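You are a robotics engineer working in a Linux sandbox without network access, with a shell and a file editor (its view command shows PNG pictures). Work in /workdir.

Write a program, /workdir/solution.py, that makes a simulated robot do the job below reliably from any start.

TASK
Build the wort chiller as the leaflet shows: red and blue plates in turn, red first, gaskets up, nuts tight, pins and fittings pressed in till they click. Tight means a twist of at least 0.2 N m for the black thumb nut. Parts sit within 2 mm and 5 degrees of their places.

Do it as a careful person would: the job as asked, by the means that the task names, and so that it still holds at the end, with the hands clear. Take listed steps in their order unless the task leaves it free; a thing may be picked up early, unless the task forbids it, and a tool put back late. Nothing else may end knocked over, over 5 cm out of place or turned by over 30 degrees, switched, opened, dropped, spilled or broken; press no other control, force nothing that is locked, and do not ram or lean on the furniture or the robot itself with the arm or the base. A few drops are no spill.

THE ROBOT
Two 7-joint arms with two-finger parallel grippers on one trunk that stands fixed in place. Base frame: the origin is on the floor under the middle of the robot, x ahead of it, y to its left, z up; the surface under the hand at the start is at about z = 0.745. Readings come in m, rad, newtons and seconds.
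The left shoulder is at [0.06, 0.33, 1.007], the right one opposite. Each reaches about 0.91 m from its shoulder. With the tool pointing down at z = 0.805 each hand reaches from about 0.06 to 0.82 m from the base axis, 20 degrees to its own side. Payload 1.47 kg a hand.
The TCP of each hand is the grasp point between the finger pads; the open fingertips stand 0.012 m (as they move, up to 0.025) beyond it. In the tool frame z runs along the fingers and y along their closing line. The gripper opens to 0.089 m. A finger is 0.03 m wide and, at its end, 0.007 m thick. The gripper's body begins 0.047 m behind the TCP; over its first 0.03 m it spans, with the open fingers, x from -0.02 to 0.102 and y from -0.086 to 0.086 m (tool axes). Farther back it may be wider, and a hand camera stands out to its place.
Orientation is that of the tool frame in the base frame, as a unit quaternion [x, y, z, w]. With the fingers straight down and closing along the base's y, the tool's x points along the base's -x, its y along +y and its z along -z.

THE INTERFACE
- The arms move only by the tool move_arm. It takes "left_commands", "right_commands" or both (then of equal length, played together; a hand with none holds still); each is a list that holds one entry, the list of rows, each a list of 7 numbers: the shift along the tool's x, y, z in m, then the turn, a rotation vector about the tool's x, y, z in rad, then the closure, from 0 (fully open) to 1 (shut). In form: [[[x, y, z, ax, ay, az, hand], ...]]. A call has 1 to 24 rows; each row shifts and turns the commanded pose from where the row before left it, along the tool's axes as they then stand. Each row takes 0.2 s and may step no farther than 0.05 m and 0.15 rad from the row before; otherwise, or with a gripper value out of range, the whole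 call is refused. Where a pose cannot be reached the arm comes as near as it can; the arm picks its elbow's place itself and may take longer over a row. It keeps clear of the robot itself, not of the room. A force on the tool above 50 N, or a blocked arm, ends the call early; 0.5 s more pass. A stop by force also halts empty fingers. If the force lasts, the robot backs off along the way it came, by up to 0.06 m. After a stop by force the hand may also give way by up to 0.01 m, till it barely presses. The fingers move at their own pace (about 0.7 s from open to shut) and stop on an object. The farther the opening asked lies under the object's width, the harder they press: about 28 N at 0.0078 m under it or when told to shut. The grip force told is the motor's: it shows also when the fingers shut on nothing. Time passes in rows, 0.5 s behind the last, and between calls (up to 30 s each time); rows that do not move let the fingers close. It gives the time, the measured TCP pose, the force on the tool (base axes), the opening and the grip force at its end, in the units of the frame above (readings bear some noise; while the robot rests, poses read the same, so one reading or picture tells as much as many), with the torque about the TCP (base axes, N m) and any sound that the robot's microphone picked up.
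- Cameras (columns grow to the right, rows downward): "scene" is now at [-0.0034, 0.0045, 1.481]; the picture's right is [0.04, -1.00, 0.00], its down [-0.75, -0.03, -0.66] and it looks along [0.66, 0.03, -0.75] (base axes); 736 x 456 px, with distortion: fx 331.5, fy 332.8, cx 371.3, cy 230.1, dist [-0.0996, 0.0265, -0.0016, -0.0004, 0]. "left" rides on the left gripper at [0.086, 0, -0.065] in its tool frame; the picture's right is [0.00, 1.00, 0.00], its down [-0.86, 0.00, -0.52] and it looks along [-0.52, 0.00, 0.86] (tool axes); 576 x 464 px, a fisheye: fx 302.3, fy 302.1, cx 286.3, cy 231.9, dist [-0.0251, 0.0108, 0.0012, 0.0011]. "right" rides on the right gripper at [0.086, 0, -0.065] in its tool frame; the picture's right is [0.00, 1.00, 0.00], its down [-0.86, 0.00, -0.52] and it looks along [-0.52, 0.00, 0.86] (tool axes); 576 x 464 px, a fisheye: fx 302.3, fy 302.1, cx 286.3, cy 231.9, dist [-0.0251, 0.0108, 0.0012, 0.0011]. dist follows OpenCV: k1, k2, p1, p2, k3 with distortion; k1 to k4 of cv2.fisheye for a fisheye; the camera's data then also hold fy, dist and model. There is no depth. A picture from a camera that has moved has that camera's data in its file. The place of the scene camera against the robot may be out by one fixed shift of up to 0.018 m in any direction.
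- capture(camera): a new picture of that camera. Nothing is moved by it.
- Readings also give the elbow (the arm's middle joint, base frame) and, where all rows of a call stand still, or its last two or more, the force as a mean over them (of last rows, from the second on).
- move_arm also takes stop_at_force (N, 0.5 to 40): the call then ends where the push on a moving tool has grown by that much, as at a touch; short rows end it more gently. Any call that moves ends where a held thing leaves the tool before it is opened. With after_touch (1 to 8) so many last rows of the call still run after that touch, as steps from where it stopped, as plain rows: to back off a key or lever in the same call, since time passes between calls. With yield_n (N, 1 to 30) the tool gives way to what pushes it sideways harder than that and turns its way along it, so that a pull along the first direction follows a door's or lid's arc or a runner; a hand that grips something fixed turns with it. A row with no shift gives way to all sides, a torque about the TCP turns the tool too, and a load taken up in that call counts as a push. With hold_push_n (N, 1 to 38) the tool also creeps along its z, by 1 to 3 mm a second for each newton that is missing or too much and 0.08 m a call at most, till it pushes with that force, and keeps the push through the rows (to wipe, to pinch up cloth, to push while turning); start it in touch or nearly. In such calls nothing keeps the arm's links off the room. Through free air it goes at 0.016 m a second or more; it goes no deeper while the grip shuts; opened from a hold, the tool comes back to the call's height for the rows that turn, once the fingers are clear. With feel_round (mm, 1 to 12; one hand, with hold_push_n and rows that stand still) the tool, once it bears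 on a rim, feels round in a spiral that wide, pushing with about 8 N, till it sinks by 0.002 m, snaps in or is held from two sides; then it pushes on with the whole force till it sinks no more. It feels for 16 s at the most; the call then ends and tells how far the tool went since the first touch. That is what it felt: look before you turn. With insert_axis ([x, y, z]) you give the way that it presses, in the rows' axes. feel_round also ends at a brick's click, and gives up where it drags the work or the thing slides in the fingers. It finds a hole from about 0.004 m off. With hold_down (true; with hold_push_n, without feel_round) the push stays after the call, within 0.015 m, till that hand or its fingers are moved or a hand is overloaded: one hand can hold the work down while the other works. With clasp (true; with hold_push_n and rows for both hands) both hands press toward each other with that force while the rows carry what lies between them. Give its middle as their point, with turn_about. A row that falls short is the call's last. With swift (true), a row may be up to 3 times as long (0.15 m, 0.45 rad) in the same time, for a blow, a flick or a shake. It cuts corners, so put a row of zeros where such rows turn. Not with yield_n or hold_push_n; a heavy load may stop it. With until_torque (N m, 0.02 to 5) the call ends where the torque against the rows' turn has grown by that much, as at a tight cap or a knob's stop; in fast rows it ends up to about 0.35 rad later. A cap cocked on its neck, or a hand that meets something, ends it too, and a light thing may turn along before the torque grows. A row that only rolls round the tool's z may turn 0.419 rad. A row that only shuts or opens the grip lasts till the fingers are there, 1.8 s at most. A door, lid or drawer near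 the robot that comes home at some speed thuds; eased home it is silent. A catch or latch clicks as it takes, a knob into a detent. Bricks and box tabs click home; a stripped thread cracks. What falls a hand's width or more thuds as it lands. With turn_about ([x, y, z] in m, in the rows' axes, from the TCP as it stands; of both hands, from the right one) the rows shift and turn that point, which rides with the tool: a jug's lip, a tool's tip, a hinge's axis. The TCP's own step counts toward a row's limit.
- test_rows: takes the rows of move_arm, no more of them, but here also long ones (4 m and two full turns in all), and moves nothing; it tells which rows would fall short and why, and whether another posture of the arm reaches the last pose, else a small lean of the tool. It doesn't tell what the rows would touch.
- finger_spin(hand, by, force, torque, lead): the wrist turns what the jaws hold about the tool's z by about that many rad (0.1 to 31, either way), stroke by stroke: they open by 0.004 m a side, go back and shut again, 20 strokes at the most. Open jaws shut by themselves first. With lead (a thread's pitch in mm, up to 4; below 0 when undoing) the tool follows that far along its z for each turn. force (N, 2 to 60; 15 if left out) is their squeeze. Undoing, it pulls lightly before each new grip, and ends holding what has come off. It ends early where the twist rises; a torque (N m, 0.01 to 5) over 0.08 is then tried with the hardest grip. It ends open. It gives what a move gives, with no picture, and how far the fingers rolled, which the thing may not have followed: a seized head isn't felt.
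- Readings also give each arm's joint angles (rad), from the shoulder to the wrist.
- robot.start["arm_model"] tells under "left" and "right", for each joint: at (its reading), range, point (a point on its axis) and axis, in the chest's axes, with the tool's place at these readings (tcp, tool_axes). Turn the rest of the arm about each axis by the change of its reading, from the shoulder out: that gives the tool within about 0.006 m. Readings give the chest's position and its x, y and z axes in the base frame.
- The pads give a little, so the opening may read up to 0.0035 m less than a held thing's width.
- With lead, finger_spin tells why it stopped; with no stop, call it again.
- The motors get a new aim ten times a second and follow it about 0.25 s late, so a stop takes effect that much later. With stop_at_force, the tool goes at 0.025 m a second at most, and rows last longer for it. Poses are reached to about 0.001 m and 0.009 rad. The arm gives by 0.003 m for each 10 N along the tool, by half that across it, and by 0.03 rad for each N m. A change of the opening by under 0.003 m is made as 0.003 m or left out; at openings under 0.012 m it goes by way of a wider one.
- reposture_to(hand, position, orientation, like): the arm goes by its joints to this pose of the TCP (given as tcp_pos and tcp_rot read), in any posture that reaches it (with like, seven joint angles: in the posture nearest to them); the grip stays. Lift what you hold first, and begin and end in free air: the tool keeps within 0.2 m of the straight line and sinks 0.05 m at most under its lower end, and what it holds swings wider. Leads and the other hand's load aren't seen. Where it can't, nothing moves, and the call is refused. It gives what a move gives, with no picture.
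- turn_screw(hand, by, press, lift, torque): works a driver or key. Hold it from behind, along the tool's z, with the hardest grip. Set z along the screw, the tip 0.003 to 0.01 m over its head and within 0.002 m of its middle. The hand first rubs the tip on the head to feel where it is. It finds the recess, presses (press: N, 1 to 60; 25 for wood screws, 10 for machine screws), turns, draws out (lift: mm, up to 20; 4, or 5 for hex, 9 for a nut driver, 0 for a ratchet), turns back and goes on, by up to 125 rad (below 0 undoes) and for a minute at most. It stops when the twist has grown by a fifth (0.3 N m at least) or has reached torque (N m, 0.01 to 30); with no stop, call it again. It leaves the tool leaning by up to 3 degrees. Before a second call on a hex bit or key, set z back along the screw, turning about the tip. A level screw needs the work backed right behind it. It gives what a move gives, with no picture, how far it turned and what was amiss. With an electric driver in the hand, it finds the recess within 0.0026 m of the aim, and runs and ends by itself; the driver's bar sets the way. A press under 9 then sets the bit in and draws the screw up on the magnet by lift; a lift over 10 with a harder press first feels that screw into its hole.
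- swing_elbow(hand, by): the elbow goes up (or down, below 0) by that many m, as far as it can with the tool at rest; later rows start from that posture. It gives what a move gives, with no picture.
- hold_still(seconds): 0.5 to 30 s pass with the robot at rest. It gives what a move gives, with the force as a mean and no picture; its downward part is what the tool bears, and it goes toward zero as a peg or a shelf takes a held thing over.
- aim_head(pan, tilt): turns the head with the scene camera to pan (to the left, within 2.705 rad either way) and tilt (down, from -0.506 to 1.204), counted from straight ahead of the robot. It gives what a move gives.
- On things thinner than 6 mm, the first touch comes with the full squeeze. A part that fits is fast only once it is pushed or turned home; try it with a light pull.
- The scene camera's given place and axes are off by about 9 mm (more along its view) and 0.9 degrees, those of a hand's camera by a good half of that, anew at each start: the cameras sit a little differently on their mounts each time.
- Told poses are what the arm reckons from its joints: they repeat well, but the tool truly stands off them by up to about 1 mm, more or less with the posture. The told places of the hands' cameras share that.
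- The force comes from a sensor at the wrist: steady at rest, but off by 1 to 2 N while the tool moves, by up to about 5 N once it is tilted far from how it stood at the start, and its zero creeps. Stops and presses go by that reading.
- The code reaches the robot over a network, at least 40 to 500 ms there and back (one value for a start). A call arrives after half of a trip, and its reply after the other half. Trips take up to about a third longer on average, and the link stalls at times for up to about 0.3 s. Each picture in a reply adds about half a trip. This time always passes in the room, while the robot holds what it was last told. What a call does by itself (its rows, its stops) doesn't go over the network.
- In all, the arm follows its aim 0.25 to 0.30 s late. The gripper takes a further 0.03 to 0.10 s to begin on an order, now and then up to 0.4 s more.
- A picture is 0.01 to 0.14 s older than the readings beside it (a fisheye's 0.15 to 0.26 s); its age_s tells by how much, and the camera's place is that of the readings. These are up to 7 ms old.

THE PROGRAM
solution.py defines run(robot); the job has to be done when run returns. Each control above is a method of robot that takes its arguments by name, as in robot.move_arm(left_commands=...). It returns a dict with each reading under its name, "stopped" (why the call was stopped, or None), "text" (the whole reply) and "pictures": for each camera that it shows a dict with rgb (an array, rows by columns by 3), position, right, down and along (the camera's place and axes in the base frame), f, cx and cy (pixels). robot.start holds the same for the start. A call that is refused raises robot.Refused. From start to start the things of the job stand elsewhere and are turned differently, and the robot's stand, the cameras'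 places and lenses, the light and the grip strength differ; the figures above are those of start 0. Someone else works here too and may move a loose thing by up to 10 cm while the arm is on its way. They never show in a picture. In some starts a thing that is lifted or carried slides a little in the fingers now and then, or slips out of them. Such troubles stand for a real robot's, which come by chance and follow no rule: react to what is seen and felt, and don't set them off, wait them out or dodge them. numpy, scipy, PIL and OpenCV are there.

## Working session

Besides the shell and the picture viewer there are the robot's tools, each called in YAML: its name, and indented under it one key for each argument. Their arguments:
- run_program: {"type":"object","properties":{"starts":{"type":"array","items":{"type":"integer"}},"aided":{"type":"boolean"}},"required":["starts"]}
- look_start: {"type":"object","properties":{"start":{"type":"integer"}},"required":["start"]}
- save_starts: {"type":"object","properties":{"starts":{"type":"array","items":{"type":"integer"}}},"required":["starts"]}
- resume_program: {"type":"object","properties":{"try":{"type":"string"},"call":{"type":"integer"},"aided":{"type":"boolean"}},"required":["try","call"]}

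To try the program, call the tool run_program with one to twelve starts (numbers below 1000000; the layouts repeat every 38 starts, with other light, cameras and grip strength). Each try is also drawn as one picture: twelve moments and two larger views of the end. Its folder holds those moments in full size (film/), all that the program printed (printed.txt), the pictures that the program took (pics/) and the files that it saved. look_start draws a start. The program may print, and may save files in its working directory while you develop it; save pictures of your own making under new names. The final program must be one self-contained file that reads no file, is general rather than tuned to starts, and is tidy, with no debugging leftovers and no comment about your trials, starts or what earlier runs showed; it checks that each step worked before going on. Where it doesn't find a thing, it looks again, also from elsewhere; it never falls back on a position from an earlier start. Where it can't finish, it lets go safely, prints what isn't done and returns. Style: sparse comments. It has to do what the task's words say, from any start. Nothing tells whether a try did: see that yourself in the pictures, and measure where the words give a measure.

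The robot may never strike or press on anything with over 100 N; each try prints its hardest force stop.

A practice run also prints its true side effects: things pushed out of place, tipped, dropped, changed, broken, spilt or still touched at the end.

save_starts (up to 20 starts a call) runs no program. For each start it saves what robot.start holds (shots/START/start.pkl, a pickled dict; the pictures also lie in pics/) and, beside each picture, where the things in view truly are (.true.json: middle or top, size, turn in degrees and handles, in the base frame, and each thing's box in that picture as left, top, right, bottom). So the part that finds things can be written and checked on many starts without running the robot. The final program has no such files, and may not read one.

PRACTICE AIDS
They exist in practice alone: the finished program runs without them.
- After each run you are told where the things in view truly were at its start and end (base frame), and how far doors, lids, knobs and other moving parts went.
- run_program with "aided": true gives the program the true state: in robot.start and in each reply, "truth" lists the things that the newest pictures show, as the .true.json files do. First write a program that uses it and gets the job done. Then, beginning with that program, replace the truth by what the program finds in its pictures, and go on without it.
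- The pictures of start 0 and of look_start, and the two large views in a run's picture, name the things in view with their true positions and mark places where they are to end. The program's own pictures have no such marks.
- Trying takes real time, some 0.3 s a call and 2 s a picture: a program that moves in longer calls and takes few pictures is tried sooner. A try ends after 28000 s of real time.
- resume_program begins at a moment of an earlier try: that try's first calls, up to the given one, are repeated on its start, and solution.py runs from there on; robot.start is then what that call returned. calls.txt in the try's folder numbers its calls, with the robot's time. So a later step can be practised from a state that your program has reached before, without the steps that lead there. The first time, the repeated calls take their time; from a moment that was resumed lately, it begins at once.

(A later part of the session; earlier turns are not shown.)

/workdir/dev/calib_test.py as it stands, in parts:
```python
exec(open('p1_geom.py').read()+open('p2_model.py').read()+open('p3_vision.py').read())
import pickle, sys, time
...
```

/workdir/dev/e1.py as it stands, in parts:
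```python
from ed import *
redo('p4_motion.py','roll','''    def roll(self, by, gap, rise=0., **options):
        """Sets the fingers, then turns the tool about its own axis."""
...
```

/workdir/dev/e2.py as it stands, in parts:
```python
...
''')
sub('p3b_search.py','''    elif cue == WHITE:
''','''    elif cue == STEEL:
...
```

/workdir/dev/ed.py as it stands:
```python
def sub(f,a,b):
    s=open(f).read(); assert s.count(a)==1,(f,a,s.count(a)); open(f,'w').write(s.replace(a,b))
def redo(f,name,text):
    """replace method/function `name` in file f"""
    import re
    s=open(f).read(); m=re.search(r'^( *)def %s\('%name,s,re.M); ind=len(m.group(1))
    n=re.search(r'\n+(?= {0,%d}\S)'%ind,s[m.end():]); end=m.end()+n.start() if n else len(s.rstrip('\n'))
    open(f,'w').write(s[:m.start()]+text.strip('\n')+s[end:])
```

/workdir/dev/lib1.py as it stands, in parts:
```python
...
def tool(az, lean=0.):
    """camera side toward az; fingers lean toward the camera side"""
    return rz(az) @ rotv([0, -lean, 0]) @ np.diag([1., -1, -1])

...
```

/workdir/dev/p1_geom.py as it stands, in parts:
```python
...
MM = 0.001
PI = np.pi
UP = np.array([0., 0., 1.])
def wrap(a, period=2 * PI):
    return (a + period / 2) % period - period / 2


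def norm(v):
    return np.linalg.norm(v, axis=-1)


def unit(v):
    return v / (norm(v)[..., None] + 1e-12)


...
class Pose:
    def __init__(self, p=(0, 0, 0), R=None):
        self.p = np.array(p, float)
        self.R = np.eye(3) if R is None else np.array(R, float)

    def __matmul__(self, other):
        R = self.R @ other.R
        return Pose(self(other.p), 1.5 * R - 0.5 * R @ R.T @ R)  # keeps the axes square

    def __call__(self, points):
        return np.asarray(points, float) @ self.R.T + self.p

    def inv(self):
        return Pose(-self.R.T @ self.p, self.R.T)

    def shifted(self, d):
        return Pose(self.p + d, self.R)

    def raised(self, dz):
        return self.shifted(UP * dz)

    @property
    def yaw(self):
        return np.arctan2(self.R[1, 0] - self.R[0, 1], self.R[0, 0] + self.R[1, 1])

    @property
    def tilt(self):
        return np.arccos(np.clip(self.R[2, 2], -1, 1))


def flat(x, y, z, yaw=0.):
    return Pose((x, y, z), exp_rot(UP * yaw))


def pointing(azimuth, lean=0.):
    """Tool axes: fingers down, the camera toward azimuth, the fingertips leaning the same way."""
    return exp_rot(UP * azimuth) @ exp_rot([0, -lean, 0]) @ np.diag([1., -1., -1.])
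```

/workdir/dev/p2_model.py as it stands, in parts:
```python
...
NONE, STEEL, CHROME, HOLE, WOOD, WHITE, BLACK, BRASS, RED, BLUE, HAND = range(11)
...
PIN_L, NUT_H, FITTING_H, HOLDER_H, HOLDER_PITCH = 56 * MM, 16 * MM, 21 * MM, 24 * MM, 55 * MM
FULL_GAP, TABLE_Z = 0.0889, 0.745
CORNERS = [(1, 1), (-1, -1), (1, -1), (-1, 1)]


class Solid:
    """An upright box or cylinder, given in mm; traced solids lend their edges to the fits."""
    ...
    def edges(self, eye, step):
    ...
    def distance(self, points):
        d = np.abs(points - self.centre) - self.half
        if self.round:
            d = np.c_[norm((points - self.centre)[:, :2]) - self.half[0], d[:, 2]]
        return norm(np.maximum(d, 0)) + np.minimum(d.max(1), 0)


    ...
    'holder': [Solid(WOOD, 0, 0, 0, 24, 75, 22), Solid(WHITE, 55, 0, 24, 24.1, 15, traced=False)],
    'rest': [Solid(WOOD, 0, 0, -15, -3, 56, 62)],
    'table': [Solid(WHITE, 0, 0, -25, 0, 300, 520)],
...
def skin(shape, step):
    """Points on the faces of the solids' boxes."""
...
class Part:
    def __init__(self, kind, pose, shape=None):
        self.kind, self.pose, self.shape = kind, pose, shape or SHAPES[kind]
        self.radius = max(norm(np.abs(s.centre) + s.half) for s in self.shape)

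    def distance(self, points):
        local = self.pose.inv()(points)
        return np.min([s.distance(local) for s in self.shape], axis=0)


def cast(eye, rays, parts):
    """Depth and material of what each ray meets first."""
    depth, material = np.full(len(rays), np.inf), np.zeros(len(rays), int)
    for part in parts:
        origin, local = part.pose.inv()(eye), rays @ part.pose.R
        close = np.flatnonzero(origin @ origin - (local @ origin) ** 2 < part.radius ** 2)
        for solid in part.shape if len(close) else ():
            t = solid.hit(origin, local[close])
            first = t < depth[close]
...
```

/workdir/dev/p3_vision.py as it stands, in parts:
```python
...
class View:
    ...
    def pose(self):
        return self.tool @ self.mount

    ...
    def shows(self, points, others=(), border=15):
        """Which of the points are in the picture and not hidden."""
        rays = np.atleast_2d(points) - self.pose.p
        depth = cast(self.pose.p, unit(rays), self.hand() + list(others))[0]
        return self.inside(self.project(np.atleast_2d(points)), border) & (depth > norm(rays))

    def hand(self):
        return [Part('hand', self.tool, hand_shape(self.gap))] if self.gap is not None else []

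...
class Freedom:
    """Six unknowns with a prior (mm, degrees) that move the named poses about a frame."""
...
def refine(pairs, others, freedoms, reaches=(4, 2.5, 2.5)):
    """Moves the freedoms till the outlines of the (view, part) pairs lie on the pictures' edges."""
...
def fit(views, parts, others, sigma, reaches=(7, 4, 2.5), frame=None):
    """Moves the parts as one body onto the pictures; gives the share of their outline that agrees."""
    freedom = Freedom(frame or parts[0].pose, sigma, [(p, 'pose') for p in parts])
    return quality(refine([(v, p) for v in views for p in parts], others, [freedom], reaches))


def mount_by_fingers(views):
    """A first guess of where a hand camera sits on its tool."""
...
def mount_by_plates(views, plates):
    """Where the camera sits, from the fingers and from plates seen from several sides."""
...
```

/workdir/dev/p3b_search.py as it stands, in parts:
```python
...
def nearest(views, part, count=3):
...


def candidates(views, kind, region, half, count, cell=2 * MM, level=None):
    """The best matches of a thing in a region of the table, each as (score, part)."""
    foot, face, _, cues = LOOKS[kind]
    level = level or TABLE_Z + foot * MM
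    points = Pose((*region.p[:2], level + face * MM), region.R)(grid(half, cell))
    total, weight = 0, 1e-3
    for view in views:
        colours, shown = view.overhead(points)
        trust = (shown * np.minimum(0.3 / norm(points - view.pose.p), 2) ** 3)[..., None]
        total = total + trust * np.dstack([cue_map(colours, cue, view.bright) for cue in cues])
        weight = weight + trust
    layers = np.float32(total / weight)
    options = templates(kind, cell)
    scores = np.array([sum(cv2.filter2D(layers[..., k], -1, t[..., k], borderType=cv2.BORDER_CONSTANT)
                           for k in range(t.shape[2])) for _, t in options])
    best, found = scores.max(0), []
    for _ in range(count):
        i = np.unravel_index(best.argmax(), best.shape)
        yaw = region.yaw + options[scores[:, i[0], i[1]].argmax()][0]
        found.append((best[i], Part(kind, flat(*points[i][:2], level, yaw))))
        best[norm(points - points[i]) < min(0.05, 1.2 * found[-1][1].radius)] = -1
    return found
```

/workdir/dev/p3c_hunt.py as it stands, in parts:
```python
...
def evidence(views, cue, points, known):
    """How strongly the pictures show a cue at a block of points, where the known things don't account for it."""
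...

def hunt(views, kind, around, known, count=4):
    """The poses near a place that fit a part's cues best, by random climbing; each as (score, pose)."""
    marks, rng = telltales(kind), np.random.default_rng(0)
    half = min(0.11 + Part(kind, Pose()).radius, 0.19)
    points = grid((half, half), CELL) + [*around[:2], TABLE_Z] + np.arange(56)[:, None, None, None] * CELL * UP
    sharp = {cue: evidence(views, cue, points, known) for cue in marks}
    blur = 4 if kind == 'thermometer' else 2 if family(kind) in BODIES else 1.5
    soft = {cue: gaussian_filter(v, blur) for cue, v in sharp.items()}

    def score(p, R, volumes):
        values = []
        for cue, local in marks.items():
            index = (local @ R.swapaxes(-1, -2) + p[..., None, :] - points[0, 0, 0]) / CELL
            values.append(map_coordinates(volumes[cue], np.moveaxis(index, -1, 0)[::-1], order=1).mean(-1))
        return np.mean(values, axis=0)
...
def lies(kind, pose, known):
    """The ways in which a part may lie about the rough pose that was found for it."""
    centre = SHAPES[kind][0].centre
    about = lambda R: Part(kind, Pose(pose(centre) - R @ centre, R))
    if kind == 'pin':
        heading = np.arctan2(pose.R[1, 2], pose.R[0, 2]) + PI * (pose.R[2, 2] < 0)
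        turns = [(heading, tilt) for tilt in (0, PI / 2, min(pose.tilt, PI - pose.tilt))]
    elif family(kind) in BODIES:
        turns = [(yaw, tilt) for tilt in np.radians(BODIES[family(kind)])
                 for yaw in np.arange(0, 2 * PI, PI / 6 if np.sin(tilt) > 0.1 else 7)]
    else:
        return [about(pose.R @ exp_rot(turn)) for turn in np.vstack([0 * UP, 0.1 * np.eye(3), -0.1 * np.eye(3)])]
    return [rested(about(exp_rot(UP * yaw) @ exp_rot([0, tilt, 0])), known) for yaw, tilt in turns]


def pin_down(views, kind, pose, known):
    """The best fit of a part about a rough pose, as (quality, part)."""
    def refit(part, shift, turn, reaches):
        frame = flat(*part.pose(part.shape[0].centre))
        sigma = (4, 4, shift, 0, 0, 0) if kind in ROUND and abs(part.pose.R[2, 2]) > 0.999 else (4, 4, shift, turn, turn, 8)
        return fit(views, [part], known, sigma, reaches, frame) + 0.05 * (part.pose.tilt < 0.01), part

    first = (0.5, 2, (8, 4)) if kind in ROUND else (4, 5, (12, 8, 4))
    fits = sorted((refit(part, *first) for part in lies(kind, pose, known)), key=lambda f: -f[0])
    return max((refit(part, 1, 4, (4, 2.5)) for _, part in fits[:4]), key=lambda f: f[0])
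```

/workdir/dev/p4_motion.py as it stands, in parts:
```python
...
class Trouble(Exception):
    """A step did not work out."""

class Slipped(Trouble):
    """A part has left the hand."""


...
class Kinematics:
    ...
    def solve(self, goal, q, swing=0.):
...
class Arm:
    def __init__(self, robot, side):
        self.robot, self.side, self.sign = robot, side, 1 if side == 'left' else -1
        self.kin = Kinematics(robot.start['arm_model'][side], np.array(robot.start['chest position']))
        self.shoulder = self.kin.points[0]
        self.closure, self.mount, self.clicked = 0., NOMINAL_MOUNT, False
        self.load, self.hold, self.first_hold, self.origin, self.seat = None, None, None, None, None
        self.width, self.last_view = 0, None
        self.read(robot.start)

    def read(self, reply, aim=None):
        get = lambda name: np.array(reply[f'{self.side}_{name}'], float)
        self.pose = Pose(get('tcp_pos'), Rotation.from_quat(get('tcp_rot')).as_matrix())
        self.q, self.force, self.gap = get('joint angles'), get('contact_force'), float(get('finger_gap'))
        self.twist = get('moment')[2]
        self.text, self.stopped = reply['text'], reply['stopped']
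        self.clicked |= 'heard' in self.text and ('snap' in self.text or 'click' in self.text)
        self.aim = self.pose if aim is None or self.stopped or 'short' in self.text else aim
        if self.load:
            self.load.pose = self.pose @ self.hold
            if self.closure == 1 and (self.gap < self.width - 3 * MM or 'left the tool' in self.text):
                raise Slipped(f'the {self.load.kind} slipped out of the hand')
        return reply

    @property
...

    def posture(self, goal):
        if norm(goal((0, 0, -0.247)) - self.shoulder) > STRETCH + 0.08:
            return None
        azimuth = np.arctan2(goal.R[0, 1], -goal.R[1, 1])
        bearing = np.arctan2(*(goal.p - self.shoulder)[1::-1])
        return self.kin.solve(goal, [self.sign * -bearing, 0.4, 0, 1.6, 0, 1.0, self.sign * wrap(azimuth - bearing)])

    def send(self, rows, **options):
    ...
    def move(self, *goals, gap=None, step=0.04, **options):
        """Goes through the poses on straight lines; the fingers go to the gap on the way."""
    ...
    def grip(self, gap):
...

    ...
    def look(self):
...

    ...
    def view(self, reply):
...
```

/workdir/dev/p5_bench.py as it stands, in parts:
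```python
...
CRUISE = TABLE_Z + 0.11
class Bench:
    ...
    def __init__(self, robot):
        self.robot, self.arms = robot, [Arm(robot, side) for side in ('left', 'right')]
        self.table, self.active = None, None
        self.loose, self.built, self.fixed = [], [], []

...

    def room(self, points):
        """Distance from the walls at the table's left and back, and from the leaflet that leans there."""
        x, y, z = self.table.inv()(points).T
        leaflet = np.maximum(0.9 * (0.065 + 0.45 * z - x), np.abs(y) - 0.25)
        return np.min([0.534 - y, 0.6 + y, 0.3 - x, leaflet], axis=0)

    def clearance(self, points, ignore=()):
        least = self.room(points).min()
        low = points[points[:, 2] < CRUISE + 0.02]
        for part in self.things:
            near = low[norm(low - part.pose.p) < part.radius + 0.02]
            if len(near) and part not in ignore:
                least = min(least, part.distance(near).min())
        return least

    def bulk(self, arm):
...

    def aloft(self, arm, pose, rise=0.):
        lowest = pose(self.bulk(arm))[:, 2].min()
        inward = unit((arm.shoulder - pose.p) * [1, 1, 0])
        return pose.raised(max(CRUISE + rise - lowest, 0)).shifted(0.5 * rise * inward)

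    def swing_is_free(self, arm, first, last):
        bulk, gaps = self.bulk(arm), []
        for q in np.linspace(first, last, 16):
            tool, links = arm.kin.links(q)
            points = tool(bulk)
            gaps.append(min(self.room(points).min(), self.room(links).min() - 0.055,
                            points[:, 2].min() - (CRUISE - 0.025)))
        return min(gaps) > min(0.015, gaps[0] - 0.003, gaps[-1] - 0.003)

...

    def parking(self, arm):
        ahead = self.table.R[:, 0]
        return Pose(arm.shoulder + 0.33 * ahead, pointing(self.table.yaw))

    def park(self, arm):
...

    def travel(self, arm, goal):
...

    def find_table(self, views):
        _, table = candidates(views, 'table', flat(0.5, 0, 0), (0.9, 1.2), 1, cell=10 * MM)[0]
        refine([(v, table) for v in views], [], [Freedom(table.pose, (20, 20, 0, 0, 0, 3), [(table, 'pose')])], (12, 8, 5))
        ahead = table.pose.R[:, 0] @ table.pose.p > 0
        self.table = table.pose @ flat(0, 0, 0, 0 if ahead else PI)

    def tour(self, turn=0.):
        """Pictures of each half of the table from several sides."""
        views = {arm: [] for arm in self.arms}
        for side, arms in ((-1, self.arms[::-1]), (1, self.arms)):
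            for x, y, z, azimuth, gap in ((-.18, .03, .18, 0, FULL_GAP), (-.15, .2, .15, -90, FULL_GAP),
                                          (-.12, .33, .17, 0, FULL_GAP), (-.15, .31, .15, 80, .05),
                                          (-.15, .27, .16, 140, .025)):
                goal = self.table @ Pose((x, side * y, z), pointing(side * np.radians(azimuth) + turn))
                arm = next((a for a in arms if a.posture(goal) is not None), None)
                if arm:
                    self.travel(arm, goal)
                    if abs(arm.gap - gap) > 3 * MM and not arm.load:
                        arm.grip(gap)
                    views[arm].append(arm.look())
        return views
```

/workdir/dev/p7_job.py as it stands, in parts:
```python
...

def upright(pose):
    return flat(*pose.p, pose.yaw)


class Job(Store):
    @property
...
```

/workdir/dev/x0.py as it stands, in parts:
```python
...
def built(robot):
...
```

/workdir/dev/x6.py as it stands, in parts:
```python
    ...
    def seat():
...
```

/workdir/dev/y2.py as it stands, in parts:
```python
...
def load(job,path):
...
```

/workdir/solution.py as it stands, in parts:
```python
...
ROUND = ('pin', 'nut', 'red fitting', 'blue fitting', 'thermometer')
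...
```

```bash
cd /workdir/dev; mkdir -p old6; cp p*.py old6/; cat > /tmp/e.py <<'EOF'
from ed import *
f='p2_model.py'
sub(f,"'rest': [Solid(WOOD, 0, 0, -15, -3, 56, 62)],","'rest': [Solid(WOOD, 0, 0, -15, -11, 55, 43)] + [Solid(WOOD, 30 * k, 0, -15, 0, 3.7, 43) for k in (1, -1)],")
sub(f,"""        self.radius = max(norm(np.abs(s.centre) + s.half) for s in self.shape)
""","""        self.radius = max(norm(np.abs(s.centre) + s.half) for s in self.shape)
        self.top = max(s.centre[2] + s.half[2] for s in self.shape)
        self.level, self.stray = pose.p[2], False

    @property
    def middle(self):
        return self.pose(self.shape[0].centre)

    @property
    def tilted(self):
        return self.pose.tilt > 0.05

    def outline(self):
        return self.pose(np.vstack([s.edges(UP, 3 * MM)[0] for s in self.shape]))
""")
sub(f,"CORNERS = [(1, 1), (-1, -1), (1, -1), (-1, 1)]\n","CORNERS = [(1, 1), (-1, -1), (1, -1), (-1, 1)]\nROUND = ('pin', 'nut', 'red fitting', 'blue fitting', 'thermometer')\n")
sub('p1_geom.py',"def pointing(","def upright(pose):\n    return flat(*pose.p, pose.yaw)\n\n\ndef pointing(")

f='p3c_hunt.py'
redo(f,'rested','''
def rested(part, known, limit=1.):
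    """The part, moved up or down till it stands on what is beneath it."""
    eye = part.middle + 8 * MM * UP
    drop = part.outline()[:, 2].min() - max(eye[2] - cast(eye, -UP[None], known)[0][0], TABLE_Z)
    part.pose = part.pose.raised(-drop * (abs(drop) < limit))
    return part
''')
redo(f,'pin_down','''
def pin_down(views, starts, known):
    """The best fit of a part from several starts, as (quality, part)."""
    def refit(part, lift, turn, reaches):
        on_end = part.kind in ROUND and abs(part.pose.R[2, 2]) > 0.999
        sigma = (4, 4, lift) + ((0, 0, 0) if on_end else (turn, turn, 8))
        return fit(views, [part], known, sigma, reaches, flat(*part.middle)) + 0.05 * (not part.tilted), part

    first = (0.5, 2, (8, 4)) if starts[0].kind in ROUND else (4, 5, (12, 8, 4))
    fits = sorted((refit(part, *first) for part in starts), key=lambda f: -f[0])
    good, part = max((refit(part, 1, 4, (4, 2.5)) for _, part in fits[:4]), key=lambda f: f[0])
    if not part.tilted:
        part.pose = upright(part.pose)
        part.level = rested(part, known, 2 * MM).pose.p[2]
    part.stray = True
    return good, part
''')
sub(f,"def hunt(views, kind, around, known, count=4):","def hunt(views, kind, around, known, table, count=4):")
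sub(f,"    sharp = {cue: evidence(views, cue, points, known) for cue in marks}\n",
"    on_table = (np.abs(table.pose.inv()(points[0])) < table.shape[0].half + 4 * Part(kind, Pose()).radius - 0.1).all(-1)\n    sharp = {cue: evidence(views, cue, points, known) * on_table for cue in marks}\n")
sub(f,"""    on_table = (np.abs(table.pose.inv()(points[0])) < table.shape[0].half + 4 * Part(kind, Pose()).radius - 0.1).all(-1)
""","""    on_table = table.distance(points[0].reshape(-1, 3)).reshape(points.shape[1:3]) < (0.002 if kind in ROUND else 0.07)
""")

f='p4_motion.py'
sub(f,'''class Slipped(Trouble):''','''class Hopeless(Trouble):
    """Trying again would not help."""


class Slipped(Trouble):''')
sub(f,"""        self.twist = get('moment')[2]
""","")
sub(f,"""        self.text, self.stopped = reply['text'], reply['stopped']
        self.clicked |= 'heard' in self.text and ('snap' in self.text or 'click' in self.text)
        self.aim = self.pose if aim is None or self.stopped or 'short' in self.text else aim
""","""        text, self.stopped = reply['text'], reply['stopped']
        self.clicked |= 'heard' in text and ('snap' in text or 'click' in text)
        self.aim = self.pose if aim is None or self.stopped or 'short' in text else aim
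""")
sub(f,"""'left the tool' in self.text):
                raise Slipped(f'the {self.load.kind} slipped out of the hand')
        return reply
""","""'left the tool' in text):
                lost, self.load = self.load, None
                raise Slipped(f'the {lost.kind} slipped out of the hand', lost.middle)
""")
sub(f,'''class Slipped(Trouble):
    """A part has left the hand."""
''','''class Lost(Trouble):
    """A part has left the hand, or isn't where it was put."""

    def __init__(self, message, place):
        super().__init__(message)
        self.place = place
''')
sub(f,"raise Slipped(","raise Lost(")
sub(f,"""        azimuth = np.arctan2(goal.R[0, 1], -goal.R[1, 1])
        bearing = np.arctan2(*(goal.p - self.shoulder)[1::-1])
        return self.kin.solve(goal, [self.sign * -bearing, 0.4, 0, 1.6, 0, 1.0, self.sign * wrap(azimuth - bearing)])
""","""        bearing = self.bearing(goal.p)
        return self.kin.solve(goal, [self.sign * -bearing, 0.4, 0, 1.6, 0, 1.0, self.sign * wrap(heading(goal) - bearing)])
""")
sub(f,"    def posture(self, goal):","""    def bearing(self, point):
        return np.arctan2(*(point - self.shoulder)[1::-1])

    def posture(self, goal):""")
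sub('p1_geom.py',"def pointing(","def heading(tool):\n    return np.arctan2(tool.R[0, 1], -tool.R[1, 1])\n\n\ndef pointing(")
sub('p3c_hunt.py',"heading = np.arctan2","yaw = np.arctan2"); sub('p3c_hunt.py',"[(heading, tilt) for","[(yaw, tilt) for")
sub(f,"self.first_hold, self.origin, self.seat = None, None, None, None, None","self.first_hold, self.origin, self.seat = None, None, None, None, Pose()")

f='p5_bench.py'
sub(f,"""        self.table, self.active = None, None
""","""        self.desk, self.active, self.cruise = None, None, CRUISE
""")
sub(f,"""    def room(self, points):""","""    @property
    def table(self):
        return self.desk.pose

    def room(self, points):""")
redo(f,'clearance','''
    def clearance(self, points, ignore=(), radius=0.):
        least = self.room(points).min()
        low = points[points[:, 2] < self.cruise + 0.02 + radius]
        for part in self.things + [self.desk]:
            near = low[norm(low - part.pose.p) < part.radius + 0.02 + radius]
            if len(near) and part not in ignore:
                least = min(least, part.distance(near).min())
        return least - radius
''')
sub(f,"max(CRUISE + rise - lowest, 0)","max(self.cruise + rise - lowest, 0)")
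sub(f,"""            gaps.append(min(self.room(points).min(), self.room(links).min() - 0.055,
                            points[:, 2].min() - (CRUISE - 0.025)))
""","""            gaps.append(min(self.room(points).min(), self.clearance(links, radius=0.055), self.clearance(points) + 0.008,
                            points[:, 2].min() - (self.cruise - 0.025)))
""")
redo(f,'find_table','''
    def find_table(self, views):
        _, desk = candidates(views, 'table', flat(0.5, 0, 0), (0.9, 1.2), 1, cell=10 * MM)[0]
        refine([(v, desk) for v in views], [], [Freedom(desk.pose, (20, 20, 0, 0, 0, 3), [(desk, 'pose')])], (12, 8, 5))
        ahead = desk.pose.R[:, 0] @ desk.pose.p > 0
        self.desk = Part('table', flat(*desk.pose.p[:2], TABLE_Z, desk.pose.yaw + (0 if ahead else PI)))
''')
sub(f,"""                arm = next((a for a in arms if a.posture(goal) is not None), None)
                if arm:
                    self.travel(arm, goal)
""","""                arm = next((a for a in arms if a.posture(self.aloft(a, goal)) is not None and not a.load), None)
                if arm:
                    self.travel(arm, self.aloft(arm, goal))
""")
sub(f,"> 3 * MM and not arm.load:","> 3 * MM:")
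sub(f,"    def parking(self, arm):","""    def rise(self, arm):
        arm.aim = arm.pose
        arm.move(self.aloft(arm, arm.pose))

    def parking(self, arm):""")
sub('p3b_search.py',"cell=2 * MM, level=None):","cell=2 * MM):"); sub('p3b_search.py',"level = level or TABLE_Z","level = TABLE_Z")
EOF
PYTHONPATH=. python /tmp/e.py
cat > p6_stock.py <<'EOF'
# ---------------------------------------------------------------- keeping track of the parts

STOCK = {'red plate': 4, 'blue plate': 4, 'cover': 1, 'base': 1, 'holder': 1, 'thermometer': 1, 'pin': 2, 'nut': 4,
         'red fitting': 2, 'blue fitting': 2}
SOCKETS = {'pin': [flat(-HOLDER_PITCH, 0, 6 * MM), flat(0, 0, 6 * MM)], 'thermometer': [flat(HOLDER_PITCH, 0, 28 * MM)]}
SURE = 0.58


def refit(views, part, others):
    """Fits a part near where it was last seen."""
    if part.tilted:
        return fit(views, [part], others, (1.5, 1.5, 0.5, 0.7, 0.7, 1.5), frame=flat(*part.middle))
    part.pose = flat(*part.pose.p[:2], part.level, part.pose.yaw)
    return fit(views, [part], others, (4, 4, 0.4, 0, 0, 0 if part.kind in ROUND else 3))


class Store(Bench):
    """Finds the parts, and finds them again when they have been moved or have fallen."""

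    def known(self, kind):
        return [p for p in self.things + [a.load for a in self.arms if a.load] if p.kind == kind]

    def lacking(self):
        return [kind for kind, count in STOCK.items() if len(self.known(kind)) < count]

    def calibrate(self, arm, views):
        mount_by_fingers(views)
        plates = [p for kind in ('red plate', 'blue plate')
                  for score, p in candidates(views, kind, self.table @ flat(-0.09, 0, 0), (0.21, 0.53), 4) if score > 0.35]
        good = len(plates) > 1 and mount_by_plates(views, plates) > 0.8
        arm.mount = views[0].mount
        return good

    def survey(self):
        first = {arm: arm.view(self.robot.start) for arm in self.arms}
        self.find_table(list(first.values()))
        for arm in self.arms:
            self.park(arm)
        views = self.tour()
        self.arms = [arm for arm in self.arms if len(views[arm]) > 2]
        if not all([self.calibrate(arm, views[arm]) for arm in self.arms]):
            more = self.tour(turn=0.5)
            views = {arm: views[arm] + more[arm] for arm in self.arms}
            if not all([self.calibrate(arm, views[arm]) for arm in self.arms]):
                raise Trouble('the hand cameras could not be calibrated')
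        for arm in self.arms:
            first[arm].mount = arm.mount
        views = [view for arm in self.arms for view in views[arm]]
        self.find_table(views + [first[arm] for arm in self.arms])
        self.sweep(views)
        for turn in (0.5, -0.5):
            if self.lacking():
                self.sweep_again(turn)
        if self.lacking():
            raise Hopeless('not found: ' + ', '.join(self.lacking()))

    def guesses(self, views, kind, around=None):
        """Where a part may be, if it stands as it was laid out."""
        if kind in SOCKETS:
            return [Part(kind, holder.pose @ socket) for holder in self.known('holder') for socket in SOCKETS[kind]]
        region, half, count = self.table @ flat(-0.09, 0, 0), (0.215, 0.525), STOCK[kind] + 10
        if around is not None:
            region, half, count = Pose(around, self.table.R), [0.13 + Part(kind, Pose()).radius] * 2, STOCK[kind] + 4
        found = [part for score, part in candidates(views, kind, region, half, count) if score > 0.3]
        if kind == 'holder':
            found = [Part(kind, p.pose @ flat(0, 0, 0, turn)) for p in found[:3] for turn in (0, PI)]
            found.sort(key=lambda p: -sum(refit(nearest(views, p), Part(k, p.pose @ s), []) for k in SOCKETS for s in SOCKETS[k]))
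        return found

    def vacant(self, part):
        """Whether a part would be on the table here, and not inside another."""
        body = part.shape[0]
        probe = part.pose(body.centre + 0.6 * body.half * list(product((1, -1), repeat=3)))
        beneath = ('rest', 'holder', 'base') if part.kind in SOCKETS else ('rest',)
        return (np.abs(self.table.inv()(part.middle)[:2]) < self.desk.shape[0].half[:2]).all() and all(
            p.distance(probe).min() > 0 for p in self.things if p.kind not in beneath)

    def enter(self, part):
        {'base': self.built, 'holder': self.fixed}.get(part.kind, self.loose).append(part)
        if 'plate' in part.kind and not part.stray:
            self.fixed.append(Part('rest', flat(*part.pose.p[:2], part.level, part.pose.yaw)))

    def forget(self, part):
        self.loose, self.built, self.fixed = ([p for p in parts if p is not part]
                                              for parts in (self.loose, self.built, self.fixed))

    def confirm(self, views, part):
        """Fits a part where it was last seen; it is struck off the list if the pictures don't show it there."""
        before = part.pose
        if refit(views, part, self.things) > SURE - 0.08:
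            return True
        self.forget(part)
        part.pose = before
        return False

    def recheck(self, views, around, radius):
        """Makes sure that the things in plain view round a place are still where they were."""
        for part in self.known('holder') + list(self.loose):
            others = [p for p in self.things if p is not part]
            marks = part.pose(skin(part.shape[:1], 1)[1::2] + UP * 2 * MM)
            seen = [v for v in nearest(views, part) if v.shows(marks, others).all()]
            if seen and not part.tilted and norm((part.pose.p - around)[:2]) < radius:
                self.confirm(seen, part)

    def look_at(self, point, count=3):
        """Pictures of a place from above, from different sides."""
        options = []
        for arm in sorted(self.arms, key=lambda a: (a.load is not None, norm(a.shoulder - point))):
            for turn, back in product((0, 1.2, -1.2, 2.4), (0, 0.05, 0.1, 0.18)):
                goal = Pose((*point[:2], TABLE_Z + 0.16), pointing(arm.bearing(point) + turn, 2 * back))
                goal = self.aloft(arm, goal.shifted(-back * unit((point - arm.shoulder) * [1, 1, 0])))
                if (arm, turn) not in [o[:2] for o in options] and arm.posture(goal) is not None \
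                        and self.room(goal(self.bulk(arm))).min() > 0.01:
                    options.append((arm, turn, goal))
        views = []
        for arm, _, goal in options[:count]:
            self.travel(arm, goal)
            if not arm.load and arm.gap < 0.08:
                arm.grip(FULL_GAP)
            views.append(arm.look())
        return views

    def hunt(self, views, kind, around):
        buried = [p for p in self.built if 'plate' in p.kind][:-1]
        return hunt(views, kind, around, [p for p in self.things if p not in buried], self.desk, 6 if kind in ROUND else 3)

    def fly_high(self, hidden):
        """Sets the height of the ways over what lies about, and higher while a big part may lie anywhere."""
        tops = [p.outline()[:, 2].max() + 0.02 for p in self.loose if p.stray]
        self.cruise = max([CRUISE + 0.045 * (hidden and any(kind not in ROUND for kind in self.lacking()))] + tops)

    def search(self, around, seat=None):
        """Looks at a place from three sides for the missing parts, however they may lie."""
        self.fly_high(bool(self.built))
        views = self.look_at(around)
        self.recheck(views, around, 0.2)
        for kind in self.lacking() if views else ():
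            starts = [[part] for part in self.guesses(views, kind, around) if self.vacant(part)][:4]
            if kind in ('base', 'holder'):
                fits = [(refit(views, part, self.things), part) for part, in starts]
            else:
                starts += [lies(kind, pose, self.things) for _, pose in self.hunt(views, kind, around)]
                starts += [[Part(kind, seat.raised(z * MM)) for z in range(-3, 20, 3)]] if seat else []
                fits = sorted((pin_down(views, parts, self.things) for parts in starts), key=lambda f: -f[0])
            for good, part in fits:
                if good > (0.66 if kind in ROUND else 0.72) and kind in self.lacking() and self.vacant(part):
                    self.enter(part)
        self.fly_high(False)

    def sweep(self, views):
        """Enters the missing parts that pictures of the whole table show, and looks closer where they only hint."""
        hints = []
        for kind in self.lacking():
            for part in self.guesses(views, kind):
                if kind in self.lacking() and self.vacant(part):
                    hints.append(Part(kind, part.pose))
                    if refit(nearest(views, part), part, self.things) > SURE + 0.2 * bool(self.built[1:]):
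                        self.enter(part)
        places = [self.table((x, y, 0)) for x in (-0.2, 0) for y in (-0.42, -0.21, 0, 0.21, 0.42)]
        for kind in self.lacking():
            traces = [found for place in places if kind not in ('base', 'holder')
                      for found in self.hunt(nearest(views, Part(kind, Pose(place)), 4), kind, place)[:2]]
            leads = [Part(kind, pose) for _, pose in sorted(traces, key=lambda found: -found[0])]
            own = [p for p in hints if p.kind == kind and self.vacant(p)]
            visited = []
            for place in [p.middle for p in own[:1] + leads[:3] + own[1:3]]:
                if kind in self.lacking() and all(norm(place - other) > 0.05 for other in visited):
                    visited.append(place)
                    self.search(place)

    def sweep_again(self, turn):
        self.fly_high(bool(self.built))
        views = [view for own in self.tour(turn).values() for view in own]
        self.recheck(views, self.table.p, 1)
        self.sweep(views)
        self.fly_high(False)
EOF
```

```text
(no output)
```

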